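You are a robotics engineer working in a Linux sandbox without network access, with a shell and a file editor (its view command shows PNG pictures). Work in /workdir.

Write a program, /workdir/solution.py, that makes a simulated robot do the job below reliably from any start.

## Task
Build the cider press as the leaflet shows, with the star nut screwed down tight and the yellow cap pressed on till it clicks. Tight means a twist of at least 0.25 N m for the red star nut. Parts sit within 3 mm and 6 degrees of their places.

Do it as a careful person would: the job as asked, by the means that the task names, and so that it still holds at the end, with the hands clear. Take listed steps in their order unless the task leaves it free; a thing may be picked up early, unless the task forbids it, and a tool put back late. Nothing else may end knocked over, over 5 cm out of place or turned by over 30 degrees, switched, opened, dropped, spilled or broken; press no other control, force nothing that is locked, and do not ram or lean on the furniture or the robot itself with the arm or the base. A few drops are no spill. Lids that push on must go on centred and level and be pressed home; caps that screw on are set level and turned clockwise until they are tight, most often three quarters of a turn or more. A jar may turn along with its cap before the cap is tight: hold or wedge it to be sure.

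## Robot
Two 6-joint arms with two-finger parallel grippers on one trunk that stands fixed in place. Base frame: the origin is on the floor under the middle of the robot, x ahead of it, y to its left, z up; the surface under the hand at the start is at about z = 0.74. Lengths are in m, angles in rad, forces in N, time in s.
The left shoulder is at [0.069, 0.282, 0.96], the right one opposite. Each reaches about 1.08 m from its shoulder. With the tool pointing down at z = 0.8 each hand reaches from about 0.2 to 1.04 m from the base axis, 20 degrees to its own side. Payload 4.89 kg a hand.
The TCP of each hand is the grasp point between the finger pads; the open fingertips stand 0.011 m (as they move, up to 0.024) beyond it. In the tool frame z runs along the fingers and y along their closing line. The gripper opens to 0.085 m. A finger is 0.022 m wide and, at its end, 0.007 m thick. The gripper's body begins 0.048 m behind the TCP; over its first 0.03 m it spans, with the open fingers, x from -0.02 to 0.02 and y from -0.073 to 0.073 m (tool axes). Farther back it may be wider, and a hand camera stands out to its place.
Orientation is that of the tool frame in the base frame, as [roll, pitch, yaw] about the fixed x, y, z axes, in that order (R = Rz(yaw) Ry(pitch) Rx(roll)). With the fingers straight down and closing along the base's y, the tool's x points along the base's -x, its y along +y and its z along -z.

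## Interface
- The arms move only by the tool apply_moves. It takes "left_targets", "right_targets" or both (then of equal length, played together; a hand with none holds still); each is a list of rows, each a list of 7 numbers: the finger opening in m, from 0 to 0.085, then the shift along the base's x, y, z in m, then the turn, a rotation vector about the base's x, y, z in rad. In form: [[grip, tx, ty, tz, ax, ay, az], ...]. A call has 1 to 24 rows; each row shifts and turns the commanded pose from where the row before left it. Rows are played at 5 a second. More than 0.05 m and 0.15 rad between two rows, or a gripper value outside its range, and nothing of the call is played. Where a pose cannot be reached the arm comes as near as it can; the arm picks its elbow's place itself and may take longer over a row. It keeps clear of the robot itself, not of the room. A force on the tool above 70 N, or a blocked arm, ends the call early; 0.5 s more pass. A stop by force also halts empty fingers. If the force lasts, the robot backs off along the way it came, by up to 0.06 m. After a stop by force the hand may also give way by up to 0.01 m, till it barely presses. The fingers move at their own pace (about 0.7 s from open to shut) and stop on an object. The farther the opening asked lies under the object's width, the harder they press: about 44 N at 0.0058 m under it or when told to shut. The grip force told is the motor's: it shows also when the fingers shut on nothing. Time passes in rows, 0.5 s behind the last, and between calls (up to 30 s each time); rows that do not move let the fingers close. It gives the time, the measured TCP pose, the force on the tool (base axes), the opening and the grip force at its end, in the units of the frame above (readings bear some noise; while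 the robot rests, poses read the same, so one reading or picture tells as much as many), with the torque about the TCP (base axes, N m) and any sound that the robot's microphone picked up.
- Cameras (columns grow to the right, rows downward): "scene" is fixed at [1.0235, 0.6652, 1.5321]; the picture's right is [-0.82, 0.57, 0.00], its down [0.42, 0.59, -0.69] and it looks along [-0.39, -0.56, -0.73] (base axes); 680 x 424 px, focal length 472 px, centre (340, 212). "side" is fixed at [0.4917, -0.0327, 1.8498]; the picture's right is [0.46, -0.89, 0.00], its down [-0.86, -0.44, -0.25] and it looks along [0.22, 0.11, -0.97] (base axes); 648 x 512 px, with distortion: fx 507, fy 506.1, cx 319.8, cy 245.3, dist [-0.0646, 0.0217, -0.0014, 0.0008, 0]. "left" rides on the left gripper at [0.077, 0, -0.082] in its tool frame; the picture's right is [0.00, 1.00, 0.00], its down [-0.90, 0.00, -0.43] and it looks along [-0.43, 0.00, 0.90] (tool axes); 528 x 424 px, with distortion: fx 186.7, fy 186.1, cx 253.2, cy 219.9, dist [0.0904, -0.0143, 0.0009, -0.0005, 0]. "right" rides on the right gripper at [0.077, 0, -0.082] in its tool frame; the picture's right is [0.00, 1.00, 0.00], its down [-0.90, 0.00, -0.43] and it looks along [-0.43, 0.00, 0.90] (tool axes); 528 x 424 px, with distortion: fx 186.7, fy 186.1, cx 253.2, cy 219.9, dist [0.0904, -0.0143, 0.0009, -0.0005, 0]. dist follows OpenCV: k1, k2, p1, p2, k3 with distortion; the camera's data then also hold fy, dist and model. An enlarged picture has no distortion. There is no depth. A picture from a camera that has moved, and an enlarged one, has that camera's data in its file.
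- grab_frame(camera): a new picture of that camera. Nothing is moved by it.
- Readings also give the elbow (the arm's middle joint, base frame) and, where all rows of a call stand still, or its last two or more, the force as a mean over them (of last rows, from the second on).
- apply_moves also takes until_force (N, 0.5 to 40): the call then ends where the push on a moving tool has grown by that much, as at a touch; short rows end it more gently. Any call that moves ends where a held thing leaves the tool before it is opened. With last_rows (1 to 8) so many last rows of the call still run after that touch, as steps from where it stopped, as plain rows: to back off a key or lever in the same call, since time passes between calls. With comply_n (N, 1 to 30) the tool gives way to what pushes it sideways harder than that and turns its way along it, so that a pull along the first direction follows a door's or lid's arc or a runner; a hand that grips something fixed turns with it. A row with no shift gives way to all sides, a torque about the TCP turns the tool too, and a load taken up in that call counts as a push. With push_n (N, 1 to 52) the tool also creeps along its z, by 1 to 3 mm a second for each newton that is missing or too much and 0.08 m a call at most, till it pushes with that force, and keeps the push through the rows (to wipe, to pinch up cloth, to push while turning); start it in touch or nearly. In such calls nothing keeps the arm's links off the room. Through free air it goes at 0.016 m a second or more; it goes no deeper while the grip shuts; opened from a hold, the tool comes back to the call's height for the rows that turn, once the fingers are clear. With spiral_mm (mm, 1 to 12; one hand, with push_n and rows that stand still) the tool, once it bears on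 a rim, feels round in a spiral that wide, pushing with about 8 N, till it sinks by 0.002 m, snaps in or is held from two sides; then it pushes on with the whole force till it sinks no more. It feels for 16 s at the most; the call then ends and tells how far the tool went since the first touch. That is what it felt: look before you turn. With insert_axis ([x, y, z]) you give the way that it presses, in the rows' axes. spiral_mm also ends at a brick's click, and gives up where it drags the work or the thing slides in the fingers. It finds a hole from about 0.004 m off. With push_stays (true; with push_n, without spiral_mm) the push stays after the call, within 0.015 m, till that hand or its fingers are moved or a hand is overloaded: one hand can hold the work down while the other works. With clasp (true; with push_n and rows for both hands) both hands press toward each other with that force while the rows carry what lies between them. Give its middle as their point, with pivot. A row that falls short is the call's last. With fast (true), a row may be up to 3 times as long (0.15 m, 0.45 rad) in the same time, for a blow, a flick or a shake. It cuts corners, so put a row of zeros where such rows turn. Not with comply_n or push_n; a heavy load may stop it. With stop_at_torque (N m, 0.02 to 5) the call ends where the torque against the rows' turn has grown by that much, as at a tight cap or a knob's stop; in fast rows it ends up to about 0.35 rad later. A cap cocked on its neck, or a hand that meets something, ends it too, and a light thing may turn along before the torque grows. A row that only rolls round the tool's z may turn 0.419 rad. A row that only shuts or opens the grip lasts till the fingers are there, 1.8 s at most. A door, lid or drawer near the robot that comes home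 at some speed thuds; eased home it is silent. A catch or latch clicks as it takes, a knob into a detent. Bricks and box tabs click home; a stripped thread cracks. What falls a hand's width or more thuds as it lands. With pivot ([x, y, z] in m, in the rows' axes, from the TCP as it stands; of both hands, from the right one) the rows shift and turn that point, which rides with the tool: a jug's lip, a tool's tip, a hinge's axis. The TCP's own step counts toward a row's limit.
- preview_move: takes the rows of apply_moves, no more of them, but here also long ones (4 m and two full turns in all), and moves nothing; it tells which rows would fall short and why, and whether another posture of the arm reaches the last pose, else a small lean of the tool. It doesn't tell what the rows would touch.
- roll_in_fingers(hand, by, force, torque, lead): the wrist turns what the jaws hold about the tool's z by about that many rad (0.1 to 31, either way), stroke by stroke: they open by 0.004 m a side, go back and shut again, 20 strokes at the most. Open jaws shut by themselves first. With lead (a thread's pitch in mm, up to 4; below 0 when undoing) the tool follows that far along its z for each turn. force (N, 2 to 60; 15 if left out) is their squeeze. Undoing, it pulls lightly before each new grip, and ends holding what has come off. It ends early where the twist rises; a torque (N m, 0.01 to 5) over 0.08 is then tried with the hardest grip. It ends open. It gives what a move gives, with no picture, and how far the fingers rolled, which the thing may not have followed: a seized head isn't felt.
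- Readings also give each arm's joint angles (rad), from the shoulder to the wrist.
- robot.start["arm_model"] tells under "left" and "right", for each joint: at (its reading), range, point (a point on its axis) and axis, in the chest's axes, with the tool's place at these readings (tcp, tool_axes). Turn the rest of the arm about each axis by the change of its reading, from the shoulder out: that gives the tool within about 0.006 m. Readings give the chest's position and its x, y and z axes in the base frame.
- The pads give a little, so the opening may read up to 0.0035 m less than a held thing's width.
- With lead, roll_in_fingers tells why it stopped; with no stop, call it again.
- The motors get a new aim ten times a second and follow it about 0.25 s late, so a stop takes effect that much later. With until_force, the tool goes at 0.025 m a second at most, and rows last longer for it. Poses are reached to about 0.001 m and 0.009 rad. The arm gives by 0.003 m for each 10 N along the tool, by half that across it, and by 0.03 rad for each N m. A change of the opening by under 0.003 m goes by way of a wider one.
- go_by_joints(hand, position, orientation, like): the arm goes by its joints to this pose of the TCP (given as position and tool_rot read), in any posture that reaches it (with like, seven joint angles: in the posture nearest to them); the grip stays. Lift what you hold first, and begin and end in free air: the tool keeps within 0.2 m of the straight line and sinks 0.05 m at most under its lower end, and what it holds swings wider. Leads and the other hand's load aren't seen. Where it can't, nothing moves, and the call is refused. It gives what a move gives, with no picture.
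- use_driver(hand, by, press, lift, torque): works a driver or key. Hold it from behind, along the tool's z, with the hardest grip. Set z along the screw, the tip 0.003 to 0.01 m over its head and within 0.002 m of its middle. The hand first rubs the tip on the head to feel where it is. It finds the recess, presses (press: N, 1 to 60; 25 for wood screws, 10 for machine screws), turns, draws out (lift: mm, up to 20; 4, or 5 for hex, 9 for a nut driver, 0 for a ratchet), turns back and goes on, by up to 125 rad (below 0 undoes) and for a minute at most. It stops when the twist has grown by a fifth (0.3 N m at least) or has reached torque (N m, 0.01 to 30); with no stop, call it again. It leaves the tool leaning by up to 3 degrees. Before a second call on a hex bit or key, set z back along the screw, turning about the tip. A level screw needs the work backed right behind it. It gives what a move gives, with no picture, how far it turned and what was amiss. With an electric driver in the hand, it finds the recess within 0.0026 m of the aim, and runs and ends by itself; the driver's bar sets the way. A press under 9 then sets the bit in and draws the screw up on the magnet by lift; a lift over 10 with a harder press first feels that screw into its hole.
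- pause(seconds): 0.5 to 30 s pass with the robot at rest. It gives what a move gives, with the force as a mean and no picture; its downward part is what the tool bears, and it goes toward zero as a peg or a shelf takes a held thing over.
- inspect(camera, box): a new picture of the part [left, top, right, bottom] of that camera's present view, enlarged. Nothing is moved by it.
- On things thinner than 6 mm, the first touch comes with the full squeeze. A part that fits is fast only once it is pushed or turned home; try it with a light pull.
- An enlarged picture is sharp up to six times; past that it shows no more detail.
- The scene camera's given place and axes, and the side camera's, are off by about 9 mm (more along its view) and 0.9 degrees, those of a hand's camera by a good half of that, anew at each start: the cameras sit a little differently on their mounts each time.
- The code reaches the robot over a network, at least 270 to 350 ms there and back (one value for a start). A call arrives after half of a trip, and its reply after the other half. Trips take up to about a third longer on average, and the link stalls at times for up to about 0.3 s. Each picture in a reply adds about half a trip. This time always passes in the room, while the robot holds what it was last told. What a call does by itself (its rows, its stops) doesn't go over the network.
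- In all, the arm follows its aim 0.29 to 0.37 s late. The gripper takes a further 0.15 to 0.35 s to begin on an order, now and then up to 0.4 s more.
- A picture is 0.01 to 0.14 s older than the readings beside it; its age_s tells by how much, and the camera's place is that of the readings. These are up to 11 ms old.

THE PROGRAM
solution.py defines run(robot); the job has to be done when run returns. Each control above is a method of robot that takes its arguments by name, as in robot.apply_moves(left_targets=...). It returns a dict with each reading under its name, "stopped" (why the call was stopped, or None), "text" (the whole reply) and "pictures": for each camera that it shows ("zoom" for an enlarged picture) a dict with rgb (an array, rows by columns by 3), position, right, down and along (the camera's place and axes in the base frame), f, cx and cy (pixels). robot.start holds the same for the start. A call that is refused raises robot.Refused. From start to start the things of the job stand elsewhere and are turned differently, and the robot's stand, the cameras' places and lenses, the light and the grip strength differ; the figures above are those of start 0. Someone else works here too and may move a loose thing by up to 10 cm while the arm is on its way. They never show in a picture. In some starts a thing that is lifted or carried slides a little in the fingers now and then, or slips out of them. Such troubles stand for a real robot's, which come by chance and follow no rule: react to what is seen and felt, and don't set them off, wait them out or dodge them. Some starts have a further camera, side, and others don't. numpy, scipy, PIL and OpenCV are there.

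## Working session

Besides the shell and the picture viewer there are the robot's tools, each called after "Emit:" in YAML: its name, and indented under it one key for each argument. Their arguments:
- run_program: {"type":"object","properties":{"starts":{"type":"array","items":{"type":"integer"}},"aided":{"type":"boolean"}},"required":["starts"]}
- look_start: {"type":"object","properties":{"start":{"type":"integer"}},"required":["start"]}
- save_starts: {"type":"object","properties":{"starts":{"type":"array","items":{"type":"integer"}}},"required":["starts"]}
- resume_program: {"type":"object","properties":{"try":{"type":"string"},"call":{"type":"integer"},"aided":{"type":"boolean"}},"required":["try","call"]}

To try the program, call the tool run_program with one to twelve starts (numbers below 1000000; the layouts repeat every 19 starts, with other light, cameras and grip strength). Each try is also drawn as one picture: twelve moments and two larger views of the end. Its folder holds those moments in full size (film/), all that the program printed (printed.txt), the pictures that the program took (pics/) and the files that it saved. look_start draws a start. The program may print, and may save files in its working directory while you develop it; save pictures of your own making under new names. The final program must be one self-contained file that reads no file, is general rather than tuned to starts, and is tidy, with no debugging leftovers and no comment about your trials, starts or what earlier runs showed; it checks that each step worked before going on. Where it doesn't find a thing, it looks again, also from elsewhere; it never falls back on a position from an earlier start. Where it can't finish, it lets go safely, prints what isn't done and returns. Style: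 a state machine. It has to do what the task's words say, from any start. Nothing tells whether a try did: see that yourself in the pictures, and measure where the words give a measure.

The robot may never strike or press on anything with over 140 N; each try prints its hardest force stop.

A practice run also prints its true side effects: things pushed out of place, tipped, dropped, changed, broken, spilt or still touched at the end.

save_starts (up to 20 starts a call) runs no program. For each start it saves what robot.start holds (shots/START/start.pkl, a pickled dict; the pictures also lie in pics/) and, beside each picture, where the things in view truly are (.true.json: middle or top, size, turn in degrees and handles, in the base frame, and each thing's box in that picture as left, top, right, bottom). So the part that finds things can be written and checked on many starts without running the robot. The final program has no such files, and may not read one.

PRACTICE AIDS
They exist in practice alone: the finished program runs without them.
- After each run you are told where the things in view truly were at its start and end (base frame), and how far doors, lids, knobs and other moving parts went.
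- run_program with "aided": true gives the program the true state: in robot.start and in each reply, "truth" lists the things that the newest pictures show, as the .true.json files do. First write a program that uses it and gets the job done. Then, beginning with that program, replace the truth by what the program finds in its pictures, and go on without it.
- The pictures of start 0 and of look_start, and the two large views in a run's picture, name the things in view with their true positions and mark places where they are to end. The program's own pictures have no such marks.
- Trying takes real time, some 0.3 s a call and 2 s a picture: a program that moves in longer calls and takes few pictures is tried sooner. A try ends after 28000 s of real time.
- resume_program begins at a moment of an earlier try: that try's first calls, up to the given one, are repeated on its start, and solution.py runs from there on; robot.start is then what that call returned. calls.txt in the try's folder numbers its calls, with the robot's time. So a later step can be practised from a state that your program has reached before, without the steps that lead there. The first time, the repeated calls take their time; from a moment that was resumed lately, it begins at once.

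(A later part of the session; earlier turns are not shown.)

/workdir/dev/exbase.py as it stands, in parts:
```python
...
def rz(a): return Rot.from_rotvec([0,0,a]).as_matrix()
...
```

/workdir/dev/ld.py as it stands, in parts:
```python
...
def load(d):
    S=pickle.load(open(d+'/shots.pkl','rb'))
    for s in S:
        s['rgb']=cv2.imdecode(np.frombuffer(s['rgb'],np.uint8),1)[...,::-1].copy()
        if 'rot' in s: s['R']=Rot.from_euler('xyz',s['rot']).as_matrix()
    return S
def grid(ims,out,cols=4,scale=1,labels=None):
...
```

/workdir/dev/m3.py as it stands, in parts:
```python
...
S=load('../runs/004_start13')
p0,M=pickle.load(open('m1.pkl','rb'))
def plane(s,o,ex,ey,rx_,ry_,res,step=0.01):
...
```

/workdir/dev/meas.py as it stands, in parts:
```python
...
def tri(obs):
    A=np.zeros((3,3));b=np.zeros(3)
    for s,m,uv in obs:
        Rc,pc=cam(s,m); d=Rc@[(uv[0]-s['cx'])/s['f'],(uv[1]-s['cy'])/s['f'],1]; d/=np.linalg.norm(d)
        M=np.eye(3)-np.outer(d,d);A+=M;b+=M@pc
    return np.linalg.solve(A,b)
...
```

View /workdir/s1.png

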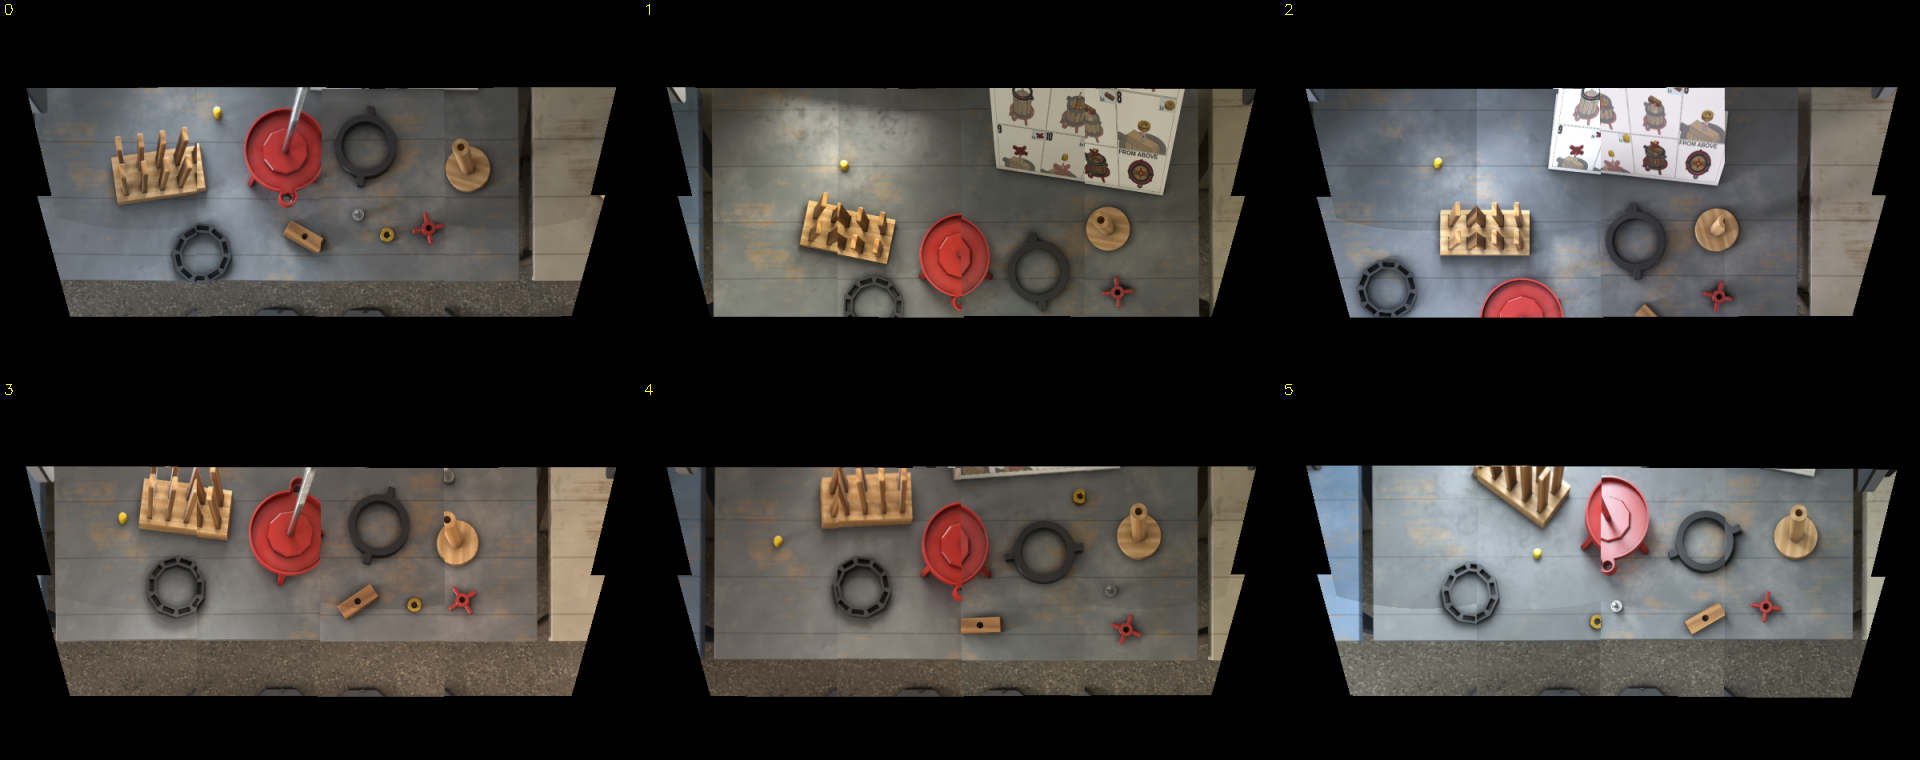

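```bash
cd /workdir/dev; cat > m5.py <<'E'
from m3 import *
S3=load('../runs/003_start13')
ex,ey,ez=np.eye(3)
a=-96*D
ims=[plane(S3[40],np.array([.7595,.270,.758]),rz(a)[:,0],rz(a)[:,1],(-.13,.13),(-.07,.07),.0004,.01),plane(S[34-1-1],np.array([.7595,.270,.758]),rz(a)[:,0],rz(a)[:,1],(-.13,.13),(-.07,.07),.0004,.01)]
print(tri([(S[29],M['left'],((905-792)/.75,(996-957)/.75)),(S[31],M['left'],((1678-1584)/.75,(1121-957)/.75)),(S[32],M['left'],(147/.75,(1421-1276)/.75))]))
print(tri([(S[29],M['left'],((905-792)/.75,(996-957)/.75)),(S[31],M['left'],((1678-1584)/.75,(1121-957)/.75))]))
# leaflet from scene + side at start 13
import json
st=pickle.load(open('../shots/13/start.pkl','rb'))['pictures']
z=np.zeros(6)
for a_,b_ in(((463,84),(300/.78,(1235-1197)/.78)),((403,221),(295/.78,(1333-1197)/.78)),((607,328),(433/.78,(1316-1197)/.78)),((700,180),(453/.78,(1214-1197)/.78))):
    print(tri([(st['scene'],z,a_),(st['side'],z,b_)]).round(3))
S2=load('../runs/005_start21')
ims+=[S2[5]['rgb'],S2[7]['rgb']]
grid(ims,'../s1.png',2)
E
python3 m5.py
```

```text
[0.71432473 0.18527941 0.91144794]
[0.69556985 0.16718553 0.77208009]
[ 1.045 -0.173  1.033]
[ 0.909 -0.166  0.786]
[ 0.914 -0.57   0.788]
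[ 1.092 -0.58   0.985]
```

View /workdir/s1.png

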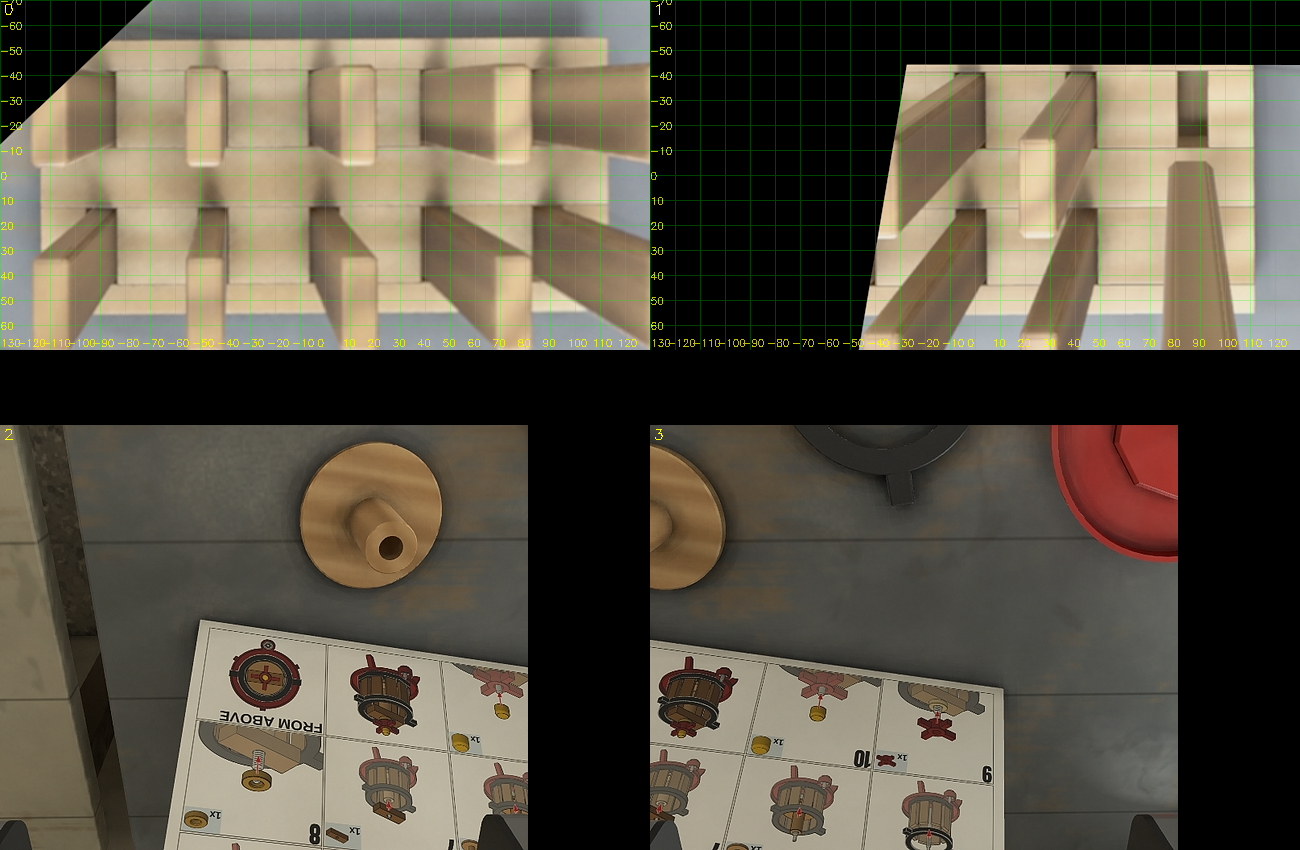

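```bash
cd /workdir && ls -la . dev runs && cat dev/exbase.py && cat dev/ld.py && cat dev/kin.py
```

```text
.:
total 1484
drwxr-xr-x  7 agent agent    4096 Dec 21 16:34 .
drwxr-xr-x 22 root  root     4096 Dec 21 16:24 ..
drwxr-xr-x  2 agent agent    4096 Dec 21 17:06 dev
drwxr-xr-x  2 agent agent    4096 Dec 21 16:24 pics
drwxr-xr-x 11 agent agent    4096 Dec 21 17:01 runs
-rw-r--r--  1 agent agent 1126818 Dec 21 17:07 s1.png
-rw-r--r--  1 agent agent  346350 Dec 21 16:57 s2.png
-rw-r--r--  1 agent agent     668 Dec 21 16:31 sheet.py
drwxr-xr-x 21 agent agent    4096 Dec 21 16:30 shots
-rw-r--r--  1 agent agent    4813 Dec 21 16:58 solution.py
drwxr-xr-x  3 agent agent    4096 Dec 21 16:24 start0

dev:
total 52
drwxr-xr-x 2 agent agent 4096 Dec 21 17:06 .
drwxr-xr-x 7 agent agent 4096 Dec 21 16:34 ..
-rw-r--r-- 1 agent agent 2893 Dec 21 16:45 exbase.py
-rw-r--r-- 1 agent agent 1576 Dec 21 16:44 kin.py
-rw-r--r-- 1 agent agent  922 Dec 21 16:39 ld.py
-rw-r--r-- 1 agent agent  772 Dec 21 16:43 m1.pkl
-rw-r--r-- 1 agent agent 1192 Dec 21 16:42 m1.py
-rw-r--r-- 1 agent agent 2158 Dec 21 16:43 m2.py
-rw-r--r-- 1 agent agent 1439 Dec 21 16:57 m3.py
-rw-r--r-- 1 agent agent 2283 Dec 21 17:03 m4.py
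-rw-r--r-- 1 agent agent  993 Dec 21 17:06 m5.py
-rw-r--r-- 1 agent agent 6574 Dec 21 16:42 meas.py

runs:
total 44
drwxr-xr-x 11 agent agent 4096 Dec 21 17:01 .
drwxr-xr-x  7 agent agent 4096 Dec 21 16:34 ..
drwxr-xr-x  4 agent agent 4096 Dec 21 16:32 002_start13
drwxr-xr-x  4 agent agent 4096 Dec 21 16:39 003_start13
drwxr-xr-x  4 agent agent 4096 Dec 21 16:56 004_start13
drwxr-xr-x  4 agent agent 4096 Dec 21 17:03 005_start19
drwxr-xr-x  4 agent agent 4096 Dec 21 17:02 005_start21
drwxr-xr-x  4 agent agent 4096 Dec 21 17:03 005_start25
drwxr-xr-x  4 agent agent 4096 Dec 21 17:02 005_start27
drwxr-xr-x  4 agent agent 4096 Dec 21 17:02 005_start33
drwxr-xr-x  4 agent agent 4096 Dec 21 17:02 005_start35
import numpy as np, cv2, json, pickle, time
from scipy.spatial.transform import Rotation as Rot
R0=np.diag([-1.,1,-1])
def rz(a): return Rot.from_rotvec([0,0,a]).as_matrix()
def ry(a): return Rot.from_rotvec([0,a,0]).as_matrix()
def rx(a): return Rot.from_rotvec([a,0,0]).as_matrix()
D=np.pi/180
CAMP=np.array([0.077,0,-0.082])
class B:
    def __init__(s,robot):
        s.r=robot; s.last=robot.start; s.grip={h:min(0.085,robot.start[h+'_width']) for h in('left','right')}; s.shots=[]
    def pose(s,h):
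        return np.array(s.last[h+'_position']),Rot.from_euler('xyz',s.last[h+'_tool_rot']).as_matrix()
    def move(s,h,p,R,grip=None,step=0.045,**kw):
        if grip is not None: s.grip[h]=grip
        p0,Ra=s.pose(h); d=np.array(p)-p0; w=Rot.from_matrix(R@Ra.T).as_rotvec()
        n=int(max(1,np.ceil(np.linalg.norm(d)/step),np.ceil(np.linalg.norm(w)/0.14)))
        rows=[[s.grip[h],*(d/n),*(w/n)]]*n+[[s.grip[h],0,0,0,0,0,0]]*(0 if kw else 3)
        for i in range(0,n,24):
            t=time.time()
            s.last=s.r.apply_moves(**{h+'_targets':[[float(x) for x in r] for r in rows[i:i+24]]},**kw)
            p1,R1=s.pose(h)
            print('move',h,n,np.round(p,4),'err',np.round((p1-p)*1e3,1),np.round(Rot.from_matrix(R1@R.T).as_rotvec()/D,2),s.last['stopped'],s.last[h+'_contact_force'],s.last[h+'_wrist_torque'],s.last[h+'_width'],s.last[h+'_grasp_force'],s.last['clock'])
        return s.last
    def look(s,h,tgt,dist,yaw,tilt,rad,name,up=0.25):
        R=rz(yaw*D)@ry(tilt*D)@R0
        a=np.array([-0.43,0,0.903]); dn=np.array([-0.903,0,-0.43])
        v=a-up*dn; v/=np.linalg.norm(v)
        c=np.array(tgt)-dist*(R@v)
        s.move(h,c-R@CAMP,R)
        s.shot(h,tgt,rad,name)
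    def shot(s,h,tgt,rad,name):
        p,R=s.pose(h)
        q=R.T@(np.array(tgt)-p)-CAMP
        z=q@[-0.43,0,0.903]; x=q[1]/z; y=q@[-0.903,0,-0.43]/z
        k=1+0.0904*(x*x+y*y)
        u,v=253.2+186.7*x*k,219.9+186.1*y*k; r=186.7*rad/z*np.sqrt(1+x*x+y*y)
        t=time.time()
        box=[int(max(0,u-r*1.245)),int(max(0,v-r)),int(min(528,u+r*1.245)),int(min(424,v+r))]
        rep=s.r.inspect(camera=h,box=box)
        pic=dict(rep['pictures']['zoom']); pic.update(name=name,hand=h,p=np.array(s.last[h+'_position']),rot=np.array(s.last[h+'_tool_rot']),truth=rep.get('truth'),box=box,width=s.last[h+'_width'],joints=s.last[h+'_joint angles'])
        pic['last']={k:v for k,v in s.last.items() if k not in('truth','pictures')}; print('shot',len(s.shots),name)
        s.shots.append(pic)
    def setgrip(s,h,g):
        s.grip[h]=g; s.last=s.r.apply_moves(**{h+'_targets':[[g,0,0,0,0,0,0]]*4}); print('grip',g,s.last[h+'_width'],s.last[h+'_grasp_force'],s.last[h+'_contact_force'],s.last['clock'])
    def save(s):
        for k in s.shots: k['rgb']=cv2.imencode('.png',np.ascontiguousarray(k['rgb'][...,::-1]))[1].tobytes()
        pickle.dump(s.shots,open('shots.pkl','wb'))
import pickle,cv2,numpy as np
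from scipy.spatial.transform import Rotation as Rot
def load(d):
    S=pickle.load(open(d+'/shots.pkl','rb'))
    for s in S:
        s['rgb']=cv2.imdecode(np.frombuffer(s['rgb'],np.uint8),1)[...,::-1].copy()
        if 'rot' in s: s['R']=Rot.from_euler('xyz',s['rot']).as_matrix()
    return S
def grid(ims,out,cols=4,scale=1,labels=None):
    ims=[cv2.resize(i,None,fx=scale,fy=scale,interpolation=cv2.INTER_CUBIC if scale>1 else cv2.INTER_AREA) for i in ims]
    h=max(i.shape[0] for i in ims);w=max(i.shape[1] for i in ims)
    rows=(len(ims)+cols-1)//cols
    S=np.zeros((rows*h,min(cols,len(ims))*w,3),np.uint8)
    for k,i in enumerate(ims):
        r,c=divmod(k,cols)
        S[r*h:r*h+i.shape[0],c*w:c*w+i.shape[1]]=i[...,::-1] if i.ndim==3 else i[...,None]
        cv2.putText(S,str(labels[k] if labels is not None else k),(c*w+3,r*h+14),0,0.5,(0,255,255),1)
    cv2.imwrite(out,S)
import numpy as np,pickle
from scipy.spatial.transform import Rotation as Rot
D=np.pi/180
def rv(w): return Rot.from_rotvec(w).as_matrix()
def rz(a): return rv([0,0,a])
def ry(a): return rv([0,a,0])
def rx(a): return rv([a,0,0])
R0=np.diag([-1.,1,-1])
class Kin:
    def __init__(s,start,h):
        m=start['arm_model'][h]; J=[0,1,3,4,5,6]; c=np.array(start['chest position'])
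        s.at=np.array(m['at'])[J]; s.rng=np.array(m['range'])[J]; s.pt=np.array(m['point'])[J]+c; s.ax=np.array(m['axis'])[J]; s.ax/=np.linalg.norm(s.ax,axis=1)[:,None]
        s.tcp=np.array(m['tcp'])+c; s.R=np.array(m['tool_axes']).T
    def fk(s,q):
        R=np.eye(3);t=np.zeros(3);A=[];P=[]
        for i in range(6):
            A.append(R@s.ax[i]);P.append(R@s.pt[i]+t)
            Q=rv(s.ax[i]*(q[i]-s.at[i])); t=t+R@(s.pt[i]-Q@s.pt[i]); R=R@Q
        return R@s.tcp+t,R@s.R,np.array(A),np.array(P)
    def ik(s,p,R,q):
        q=q.copy()
        for it in range(40):
            p1,R1,A,P=s.fk(q); e=np.r_[p-p1,Rot.from_matrix(R@R1.T).as_rotvec()*.3]
            if np.linalg.norm(e)<1e-4: return q,True
            J=np.r_[np.cross(A,p1-P).T,A.T*.3]; dq=np.linalg.solve(J.T@J+1e-4*np.eye(6),J.T@e)
            q=np.clip(q+dq*min(1,.4/abs(dq).max()),s.rng[:,0],s.rng[:,1])
        return q,False
    def path(s,q,p,R):
        p0,Ra,_,_=s.fk(q); w=Rot.from_matrix(R@Ra.T).as_rotvec(); n=int(max(np.linalg.norm(p-p0)/.05,np.linalg.norm(w)/.2))+1
        for i in range(1,n+1):
            q,ok=s.ik(p0+(p-p0)*i/n,rv(w*i/n)@Ra,q)
            if not ok: return q,False
        return q,True
```

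```bash
cd /workdir && cat dev/meas.py && cat dev/m3.py && cat solution.py | head -120 && ls runs/005_start19 runs/005_start19/pics | head -60
```

```text
from ld import *
from scipy.optimize import least_squares
from scipy.ndimage import map_coordinates
import json
D=np.pi/180
def rv(w): return Rot.from_rotvec(w).as_matrix()
def rz(a): return rv([0,0,a])
def cam(s,m):
    Rc=np.stack([s['right'],s['down'],s['along']],1); u,_,vt=np.linalg.svd(Rc); Rc=u@vt
    return Rc@rv(m[3:6]), s['position']+Rc@m[:3]
def proj(s,m,P):
    Rc,pc=cam(s,m); q=(P-pc)@Rc
    return np.stack([s['f']*q[:,0]/q[:,2]+s['cx'],s['f']*q[:,1]/q[:,2]+s['cy']],1)
def back(s,m,uv,z):
    Rc,pc=cam(s,m); uv=np.atleast_2d(uv)
    d=np.stack([(uv[:,0]-s['cx'])/s['f'],(uv[:,1]-s['cy'])/s['f'],np.ones(len(uv))],1)@Rc.T
    return pc+d*((z-pc[2])/d[:,2])[:,None]
def ortho(s,m,c,z,half,res=0.0003,yaw=0):
    g=np.arange(-half,half,res); X,Y=np.meshgrid(g,-g)
    P=np.stack([X.ravel(),Y.ravel(),0*X.ravel()],1)@rz(yaw).T+[c[0],c[1],z]
    uv=proj(s,m,P).reshape(len(g),len(g),2).astype(np.float32)
    return cv2.remap(s['rgb'],uv[...,0],uv[...,1],cv2.INTER_CUBIC)
def tri(obs):
    A=np.zeros((3,3));b=np.zeros(3)
    for s,m,uv in obs:
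        Rc,pc=cam(s,m); d=Rc@[(uv[0]-s['cx'])/s['f'],(uv[1]-s['cy'])/s['f'],1]; d/=np.linalg.norm(d)
        M=np.eye(3)-np.outer(d,d);A+=M;b+=M@pc
    return np.linalg.solve(A,b)
from functools import lru_cache
@lru_cache(4000)
def circ(r,z,c=(0,0),n=90,a0=0,a1=2*np.pi):
    a=a0+(np.arange(n)+.5)/n*(a1-a0)
    N=np.stack([np.cos(a),np.sin(a),0*a],1)
    return N*r+[c[0],c[1],z],np.stack([-np.sin(a),np.cos(a),0*a],1),N
def poly(V,z,n=8,margin=0.15):
    A=np.c_[np.array(V),np.full(len(V),z)];d=np.roll(A,-1,0)-A;t=d/np.linalg.norm(d,axis=1)[:,None]
    u=np.linspace(margin,1-margin,n)
    T=np.repeat(t,n,0)
    return (A[:,None]+u[None,:,None]*d[:,None]).reshape(-1,3),T,np.stack([T[:,1],-T[:,0],0*T[:,0]],1)
def ngon(ap,k,a0=0): 
    r=ap/np.cos(np.pi/k); return [(r*np.cos(a0+(i+.5)*2*np.pi/k),r*np.sin(a0+(i+.5)*2*np.pi/k)) for i in range(k)]
def limb(r,z0,z1,eye,c=(0,0),n=12):
    d=np.array(eye[:2])-c; L=np.linalg.norm(d); b=np.arctan2(d[1],d[0]); h=np.arccos(min(1,r/L))
    P=[];T=[];N=[]
    for sg in(1,-1):
        a=b+sg*h
        for z in np.linspace(z0,z1,n): P.append([c[0]+r*np.cos(a),c[1]+r*np.sin(a),z]);T.append([0,0,1]);N.append([np.cos(a),np.sin(a),0])
    return np.array(P),np.array(T,float),np.array(N)
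def fit(views,model,par,free,mounts,freem=(),ranges=(12,8,5,3,2,2),show=None,verbose=True,sig=1.0):
    """model(par,eye_local,view)-> list of (name,(P,T,N),cond); cond 'all','near' (side wall faces eye),'far'"""
    for s in views: s['g']=cv2.GaussianBlur(np.sqrt(s['rgb'].astype(np.float32))*16,(0,0),sig)
    def unpack(x):
        p=dict(par); p.update(zip(free,x[:len(free)])); M=dict(mounts)
        for i,h in enumerate(freem): M[h]=x[len(free)+6*i:len(free)+6*i+6]
        return p,M
    def geo(p,M,s):
        k=s.get('pose','')
        R=rz(p['yaw'+k]);t=np.array([p['x'+k],p['y'+k],p['z'+k]]); eye=R.T@(cam(s,M[s['hand']])[1]-t)
        F=model(p,eye,s)
        P=np.concatenate([f[1][0] for f in F]);T=np.concatenate([f[1][1] for f in F]);N=np.concatenate([f[1][2] for f in F])
        names=np.concatenate([[f[0]]*len(f[1][0]) for f in F]);cond=np.concatenate([[f[2]]*len(f[1][0]) for f in F])
        fc=np.sum((eye-P)*N,1)/np.linalg.norm(eye-P,axis=1)
        s['cue']=np.concatenate([[f[3] if len(f)>3 else '']*len(f[1][0]) for f in F]); s['N']=N@R.T
        ok=(cond=='all')|((cond=='near')&(fc>0.05))|((cond=='far')&(fc<-0.05))
        return P@R.T+t,T@R.T,ok,names
    x=np.array([par[k] for k in free]+[v for h in freem for v in mounts[h]],float)
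    for rg in ranges:
        p,M=unpack(x); obs=[]
        for s in views:
            P,T,ok,names=geo(p,M,s); uv=proj(s,M[s['hand']],P); t=proj(s,M[s['hand']],P+1e-4*T)-uv; t/=np.linalg.norm(t,axis=1)[:,None]; n=np.stack([t[:,1],-t[:,0]],1)
            o=np.arange(-rg-1,rg+1.01,0.25)
            prof=0
            for dt in(-2,-1,0,1,2):
                Q=uv[:,None]+o[None,:,None]*n[:,None]+dt*t[:,None]
                prof=prof+np.stack([map_coordinates(s['g'][...,c],[Q[...,1],Q[...,0]],order=1,mode='nearest') for c in range(3)],-1)/5
            g=np.linalg.norm(prof[:,8:]-prof[:,:-8],axis=2)/2; oo=o[4:-4]
            sg=np.sign(np.sum((proj(s,M[s['hand']],P+1e-4*s['N'])-uv)*n,1))[:,None]
            for cu,wv in dict(red=[.7,-.7,0],wood=[.7,0,-.7],yel=[.4,.4,-.8],lum=[.58,.58,.58]).items():
                for pre,k in(('-',-1),('+',1)):
                    m=s['cue']==pre+cu
                    g[m]=(k*sg*((prof[:,8:]-prof[:,:-8])@wv)/2)[m]
            pk=np.zeros_like(g,bool); pk[:,1:-1]=(g[:,1:-1]>=g[:,:-2])&(g[:,1:-1]>g[:,2:])
            sc=g*pk*np.exp(-.5*(oo/(rg*.7))**2); j=sc.argmax(1); i=np.arange(len(j)); j=np.clip(j,1,len(oo)-2)
            a,b,c=g[i,j-1],g[i,j],g[i,j+1]; off=oo[j]+0.25*np.clip(.5*(a-c)/(a-2*b+c-1e-9),-1,1)
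            H,W=s['rgb'].shape[:2]
            ok&=(sc.max(1)>0)&(b>1.5)&(uv[:,0]>4)&(uv[:,0]<W-4)&(uv[:,1]>4)&(uv[:,1]<H-4)
            obs.append((ok,uv+off[:,None]*n,n,names,np.sqrt(np.minimum(b,8)/8)))
        def res(x,split=False):
            p,M=unpack(x);r=[]
            for s,(ok,q,n,names,w) in zip(views,obs):
                r.append((np.sum((proj(s,M[s['hand']],geo(p,M,s)[0])-q)*n,1)*(1 if split else w))[ok])
            return r if split else np.concatenate(r+[(x-x00)*20])
        x00=x.copy()
        o=least_squares(res,x,loss='cauchy',f_scale=max(0.4,rg/6),x_scale=1e-3,max_nfev=8); x=o.x
    p,M=unpack(x); sd=np.sqrt(np.diag(np.linalg.inv(o.jac.T@o.jac)))
    r=res(x,True)
    if verbose:
        print(' '.join(f"{k}={p[k]*(1/D if 'yaw' in k else 1e3):.2f}({sd[i]*(1/D if 'yaw' in k else 1e3):.2f})" for i,k in enumerate(free)))
        for i,h in enumerate(freem): print(h,np.round(M[h][:3]*1e3,2),np.round(M[h][3:]/D,3),np.round(sd[len(free)+6*i:][:6]*[1e3,1e3,1e3,1/D,1/D,1/D],2))
        print('per view',[round(float(np.median(abs(k))),2) for k in r])
        nm=np.concatenate([ob[3][ob[0]] for ob in obs]); rr=np.concatenate(r)
        print({str(k):(int((nm==k).sum()),round(float(np.median(abs(rr[nm==k]))),2)) for k in np.unique(nm)})
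    if show:
        ims=[]
        for s,ob in zip(views,obs):
            im=cv2.resize((np.sqrt(s['rgb']/255.)*255).astype(np.uint8),None,fx=2,fy=2,interpolation=cv2.INTER_CUBIC); P,T,ok,_=geo(p,M,s)
            uv=proj(s,M[s['hand']],P)
            for u in uv[ok]: cv2.circle(im,tuple(int(v) for v in np.round((u*2+.5)*4)),4,(0,255,0),-1,shift=2)
            ims.append(im)
        grid(ims[:show[1]],show[0],2 if show[1]<=4 else 3,0.8 if show[1]<=4 else 0.6)
    return p,M
from meas import *
S=load('../runs/004_start13')
p0,M=pickle.load(open('m1.pkl','rb'))
def plane(s,o,ex,ey,rx_,ry_,res,step=0.01):
    gx=np.arange(*rx_,res);gy=np.arange(*ry_,res);X,Y=np.meshgrid(gx,gy)
    P=o+X.reshape(-1,1)*ex+Y.reshape(-1,1)*ey
    uv=proj(s,M[s['hand']],P).reshape(len(gy),len(gx),2).astype(np.float32)
    im=cv2.remap(s['rgb'],uv[...,0],uv[...,1],cv2.INTER_CUBIC); im=((im/255.)**.6*255).astype(np.uint8)
    ov=im.copy()
    for v in np.arange(np.ceil(rx_[0]/step),rx_[1]/step)*step:
        u=int(round((v-rx_[0])/res)); cv2.line(ov,(u,0),(u,9999),(0,255,0),1); cv2.putText(im,'%d'%round(v*1e3),(u-8,im.shape[0]-4),0,.33,(255,255,0))
    for v in np.arange(np.ceil(ry_[0]/step),ry_[1]/step)*step:
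        u=int(round((v-ry_[0])/res)); cv2.line(ov,(0,u),(9999,u),(0,255,0),1); cv2.putText(im,'%d'%round(v*1e3),(0,u+4),0,.33,(255,255,0))
    return cv2.addWeighted(im,.75,ov,.25,0)
if __name__=='__main__':
    ims=[]
    for i,ax in((5,0),(4,1),(3,1),(1,1)):
        L=S[i]['last'];R=Rot.from_euler('xyz',L['left_tool_rot']).as_matrix()
        ims.append(plane(S[i],np.array(L['left_position']),R[:,ax],R[:,2],(-.08,.11) if ax==0 else (-.08,.08),(-.2,.035),0.00038))
    c=np.array([.7757,.0024,0.74]);e=rz(45*D)[:,1]
    grid(ims,'../s1.png',4)
    grid([plane(S[7],c,e,np.array([0,0,1.]),(-.015,.015),(.17,.225),0.0001,.005),plane(S[8],c,e,np.array([0,0,1.]),(-.03,.03),(.04,.225),0.00033,.01)],'../s2.png',2)
import numpy as np, cv2, json, pickle, time
from scipy.spatial.transform import Rotation as Rot
R0=np.diag([-1.,1,-1])
def rz(a): return Rot.from_rotvec([0,0,a]).as_matrix()
def ry(a): return Rot.from_rotvec([0,a,0]).as_matrix()
def rx(a): return Rot.from_rotvec([a,0,0]).as_matrix()
D=np.pi/180
CAMP=np.array([0.077,0,-0.082])
class B:
    def __init__(s,robot):
        s.r=robot; s.last=robot.start; s.grip={h:min(0.085,robot.start[h+'_width']) for h in('left','right')}; s.shots=[]
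    def pose(s,h):
        return np.array(s.last[h+'_position']),Rot.from_euler('xyz',s.last[h+'_tool_rot']).as_matrix()
    def move(s,h,p,R,grip=None,step=0.045,**kw):
        if grip is not None: s.grip[h]=grip
        p0,Ra=s.pose(h); d=np.array(p)-p0; w=Rot.from_matrix(R@Ra.T).as_rotvec()
        n=int(max(1,np.ceil(np.linalg.norm(d)/step),np.ceil(np.linalg.norm(w)/0.14)))
        rows=[[s.grip[h],*(d/n),*(w/n)]]*n+[[s.grip[h],0,0,0,0,0,0]]*(0 if kw else 3)
        for i in range(0,n,24):
            t=time.time()
            s.last=s.r.apply_moves(**{h+'_targets':[[float(x) for x in r] for r in rows[i:i+24]]},**kw)
            p1,R1=s.pose(h)
            print('move',h,n,np.round(p,4),'err',np.round((p1-p)*1e3,1),np.round(Rot.from_matrix(R1@R.T).as_rotvec()/D,2),s.last['stopped'],s.last[h+'_contact_force'],s.last[h+'_wrist_torque'],s.last[h+'_width'],s.last[h+'_grasp_force'],s.last['clock'])
        return s.last
    def look(s,h,tgt,dist,yaw,tilt,rad,name,up=0.25):
        R=rz(yaw*D)@ry(tilt*D)@R0
        a=np.array([-0.43,0,0.903]); dn=np.array([-0.903,0,-0.43])
        v=a-up*dn; v/=np.linalg.norm(v)
        c=np.array(tgt)-dist*(R@v)
        s.move(h,c-R@CAMP,R)
        s.shot(h,tgt,rad,name)
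    def shot(s,h,tgt,rad,name):
        p,R=s.pose(h)
        q=R.T@(np.array(tgt)-p)-CAMP
        z=q@[-0.43,0,0.903]; x=q[1]/z; y=q@[-0.903,0,-0.43]/z
        k=1+0.0904*(x*x+y*y)
        u,v=253.2+186.7*x*k,219.9+186.1*y*k; r=186.7*rad/z*np.sqrt(1+x*x+y*y)
        t=time.time()
        box=[int(max(0,u-r*1.245)),int(max(0,v-r)),int(min(528,u+r*1.245)),int(min(424,v+r))]
        rep=s.r.inspect(camera=h,box=box)
        pic=dict(rep['pictures']['zoom']); pic.update(name=name,hand=h,p=np.array(s.last[h+'_position']),rot=np.array(s.last[h+'_tool_rot']),truth=rep.get('truth'),box=box,width=s.last[h+'_width'],joints=s.last[h+'_joint angles'])
        pic['last']={k:v for k,v in s.last.items() if k not in('truth','pictures')}; print('shot',len(s.shots),name)
        s.shots.append(pic)
    def setgrip(s,h,g):
        s.grip[h]=g; s.last=s.r.apply_moves(**{h+'_targets':[[g,0,0,0,0,0,0]]*4}); print('grip',g,s.last[h+'_width'],s.last[h+'_grasp_force'],s.last[h+'_contact_force'],s.last['clock'])
    def save(s):
        for k in s.shots: k['rgb']=cv2.imencode('.png',np.ascontiguousarray(k['rgb'][...,::-1]))[1].tobytes()
        pickle.dump(s.shots,open('shots.pkl','wb'))
def run(robot):
    b=B(robot)
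    try: go(b)
    finally: b.save()
def go(b):
    rng=np.random.default_rng(int(b.last['left_position'][0]*1e4))
    cmd={h:list(b.pose(h)) for h in('left','right')}
    def mv(h,p,R,tag,settle=2,quiet=False):
        p0,Ra=cmd[h]; d=np.array(p)-p0; w=Rot.from_matrix(R@Ra.T).as_rotvec()
        n=int(max(1,np.ceil(np.linalg.norm(d)/.03),np.ceil(np.linalg.norm(w)/0.09)))
        s=np.diff((1-np.cos(np.linspace(0,np.pi,n+1)))/2)
        rows=[[.085,*(d*k),*(w*k)] for k in s]+[[.085,0,0,0,0,0,0]]*settle
        for i in range(0,len(rows),24): b.last=b.r.apply_moves(**{h+'_targets':[[float(x) for x in r] for r in rows[i:i+24]]})
        cmd[h]=[np.array(p),R]
    def err(h,p,R,tag):
        p1,R1=b.pose(h); print(tag,np.round((p1-p)*1e3,1),np.round(Rot.from_matrix(R1@R.T).as_rotvec()/D,2),b.last['stopped'] or '',b.last['clock'])
        return p1-p,Rot.from_matrix(R1@R.T).as_rotvec()
    def pic(h,box,name):
        rep=b.r.inspect(camera=h,box=box); k=dict(rep['pictures']['zoom']); k.update(name=name,hand=h,p=np.array(b.last[h+'_position']),rot=np.array(b.last[h+'_tool_rot']),box=box); b.shots.append(k)
    for h,sg in(('left',1),('right',-1)):
        for y in(0.45,0.17):
            p=np.array([0.56,sg*y,1.13]);R=ry(-6*D)@R0
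            mv(h,p,R,''); err(h,p,R,'survey')
            pic(h,[150,20,355,185],'near'); pic(h,[165,125,340,265],'far')
        for i in range(2):
            p=np.array([0.65,sg*0.1,1.02])+rng.uniform(-1,1,3)*[.1,.08,.02];R=rz(rng.uniform(-1,1))@R0
            mv(h,p,R,''); err(h,p,R,'arrive')
            mv(h,p,R,''); e,w=err(h,p,R,' wait')
            for j in range(3):
                mv(h,cmd[h][0]-e,Rot.from_rotvec(-w).as_matrix()@cmd[h][1],''); e,w=err(h,p,R,' corr')
            for j in range(3):
                p=p-[0,0,.004]; mv(h,cmd[h][0]-[0,0,.004],cmd[h][1],''); e,w=err(h,p,R,' down')
        mv(h,[0.4,sg*.5,1.1],R0,'')
runs/005_start19:
calls.txt
film
film.png
pics
printed.txt
shots.pkl
solution.py

runs/005_start19/pics:
000_left.json
000_left.png
000_right.json
000_right.png
000_scene.json
000_scene.png
000_side.json
000_side.png
002_zoom.json
002_zoom.png
003_zoom.json
003_zoom.png
006_zoom.json
006_zoom.png
007_zoom.json
007_zoom.png
031_zoom.json
031_zoom.png
032_zoom.json
032_zoom.png
035_zoom.json
035_zoom.png
036_zoom.json
036_zoom.png
```

View /workdir/start0/pics/000_scene.png

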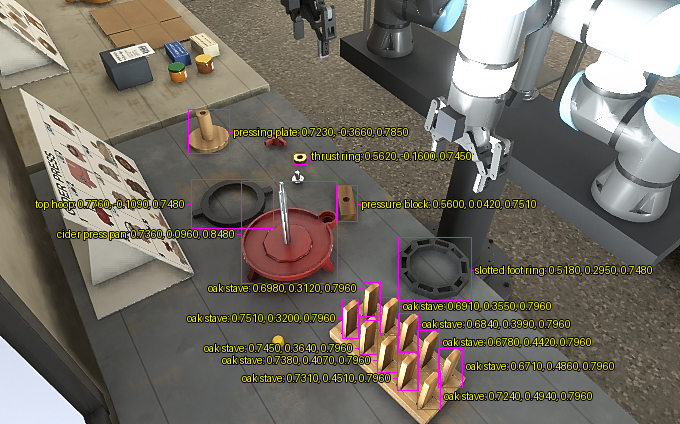

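```bash
cd /workdir/dev && python3 -c "
from ld import *
S=load('../runs/005_start19'); grid([s['rgb'] for s in S],'../s1.png',4,0.9)
print(S[0].keys())
S=load('../runs/003_start13'); print([(i,s['name'],s['hand']) for i,s in enumerate(S)])
S=load('../runs/004_start13'); print([(i,s['name'],s['hand']) for i,s in enumerate(S)])
"; cat ../shots/0/pics/000_scene.true.json | head -c 1500; ls ../shots/0 ../shots/0/pics
```

```text
dict_keys(['position', 'right', 'down', 'along', 'f', 'cx', 'cy', 'age_s', 'rgb', 'name', 'hand', 'p', 'rot', 'box', 'R'])
[(0, 'pan', 'right'), (1, 'pan', 'right'), (2, 'pan', 'right'), (3, 'pan', 'right'), (4, 'pan', 'right'), (5, 'pan', 'right'), (6, 'pan', 'right'), (7, 'spindle', 'right'), (8, 'spindle', 'right'), (9, 'pan', 'right'), (10, 'spout', 'right'), (11, 'spout', 'right'), (12, 'hoop', 'right'), (13, 'hoop', 'right'), (14, 'hoop', 'right'), (15, 'plate', 'right'), (16, 'plate', 'right'), (17, 'plate', 'right'), (18, 'strainer', 'right'), (19, 'strainer', 'right'), (20, 'strainer', 'right'), (21, 'nut', 'right'), (22, 'nut', 'right'), (23, 'nut', 'right'), (24, 'thrust', 'right'), (25, 'thrust', 'right'), (26, 'thrust', 'right'), (27, 'block', 'right'), (28, 'block', 'right'), (29, 'block', 'right'), (30, 'pan', 'left'), (31, 'pan', 'left'), (32, 'pan', 'left'), (33, 'pan', 'left'), (34, 'pan', 'left'), (35, 'pan', 'left'), (36, 'ring', 'left'), (37, 'ring', 'left'), (38, 'ring', 'left'), (39, 'rack', 'left'), (40, 'rack', 'left'), (41, 'rack', 'left'), (42, 'cap', 'left'), (43, 'cap', 'left'), (44, 'cap', 'left')]
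[(0, 'gripx', 'right'), (1, 'gripy', 'right'), (2, 'gripy', 'right'), (3, 'gripy', 'right'), (4, 'gripy', 'right'), (5, 'gripx', 'right'), (6, 'gripy', 'right'), (7, 'spindle', 'right'), (8, 'spindle', 'right'), (9, 'spout', 'right'), (10, 'spout', 'right'), (11, 'strainer', 'right'), (12, 'strainer', 'right'), (13, 'strainer', 'right'), (14, 'nut', 'right'), (15, 'nut', 'right'), (16, 'nut', 'right'), (17, 'hoop_own', 'right'), (18, 'hoop_under', 'left'), (19, 'hoop_under', 'left'), (20, 'nut_own', 'right'), (21, 'nut_under', 'left'), (22, 'nut_under', 'left'), (23, 'plate_own', 'right'), (24, 'plate_under', 'left'), (25, 'plate_under', 'left'), (26, 'ring_own', 'left'), (27, 'ring_under', 'right'), (28, 'ring_under', 'right'), (29, 'stave', 'left'), (30, 'stave', 'left'), (31, 'stave', 'left'), (32, 'stave_own', 'left'), (33, 'stave_under', 'right'), (34, 'stave_under', 'right')]
{"time_s": 0.0, "things": [{"name": "cider press pan", "centre": [0.736, 0.096, 0.848], "size": [0.182, 0.224, 0.216], "yaw": -86.0, "tilt": 0, "foot_top_z": [0.74, 0.956], "box": [241, 181, 337, 283]}, {"name": "slotted foot ring", "centre": [0.518, 0.295, 0.748], "size": [0.144, 0.151, 0.016], "yaw": 176.0, "tilt": 0, "foot_top_z": [0.74, 0.756], "box": [398, 237, 471, 300]}, {"name": "oak stave", "centre": [0.671, 0.486, 0.796], "size": [0.011, 0.029, 0.1], "yaw": -81.0, "tilt": 0, "foot_top_z": [0.746, 0.846], "box": [438, 348, 462, 387]}, {"name": "oak stave", "centre": [0.678, 0.442, 0.796], "size": [0.011, 0.029, 0.1], "yaw": -81.0, "tilt": 0, "foot_top_z": [0.746, 0.846], "box": [417, 330, 439, 369]}, {"name": "oak stave", "centre": [0.684, 0.399, 0.796], "size": [0.011, 0.029, 0.1], "yaw": -81.0, "tilt": 0, "foot_top_z": [0.746, 0.846], "box": [398, 313, 418, 352]}, {"name": "oak stave",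 "centre": [0.691, 0.355, 0.796], "size": [0.011, 0.029, 0.1], "yaw": -81.0, "tilt": 0, "foot_top_z": [0.746, 0.846], "box": [380, 297, 399, 335]}, {"name": "oak stave", "centre": [0.698, 0.312, 0.796], "size": [0.011, 0.029, 0.1], "yaw": -81.0, "tilt": 0, "foot_top_z": [0.746, 0.846], "box": [363, 282, 380, 320]}, {"name": "oak stave", "centre": [0.724, 0.494, 0.796], "size": [0.011, 0.029, 0.1], "yaw": -81.0, "tilt": 0, "foot_top_z": [0.746, 0.846], "box": [417, 371, 440, 409]}, {"name": "oak stave", "centre": [0.731, 0.451, 0.796], "size": [0.011, 0.029, 0.1], "yaw": -81.0, "tilt":../shots/0:
pics
start.pkl

../shots/0/pics:
000_left.json
000_left.png
000_left.true.json
000_right.json
000_right.png
000_right.true.json
000_scene.json
000_scene.png
000_scene.true.json
000_side.json
000_side.png
000_side.true.json
```

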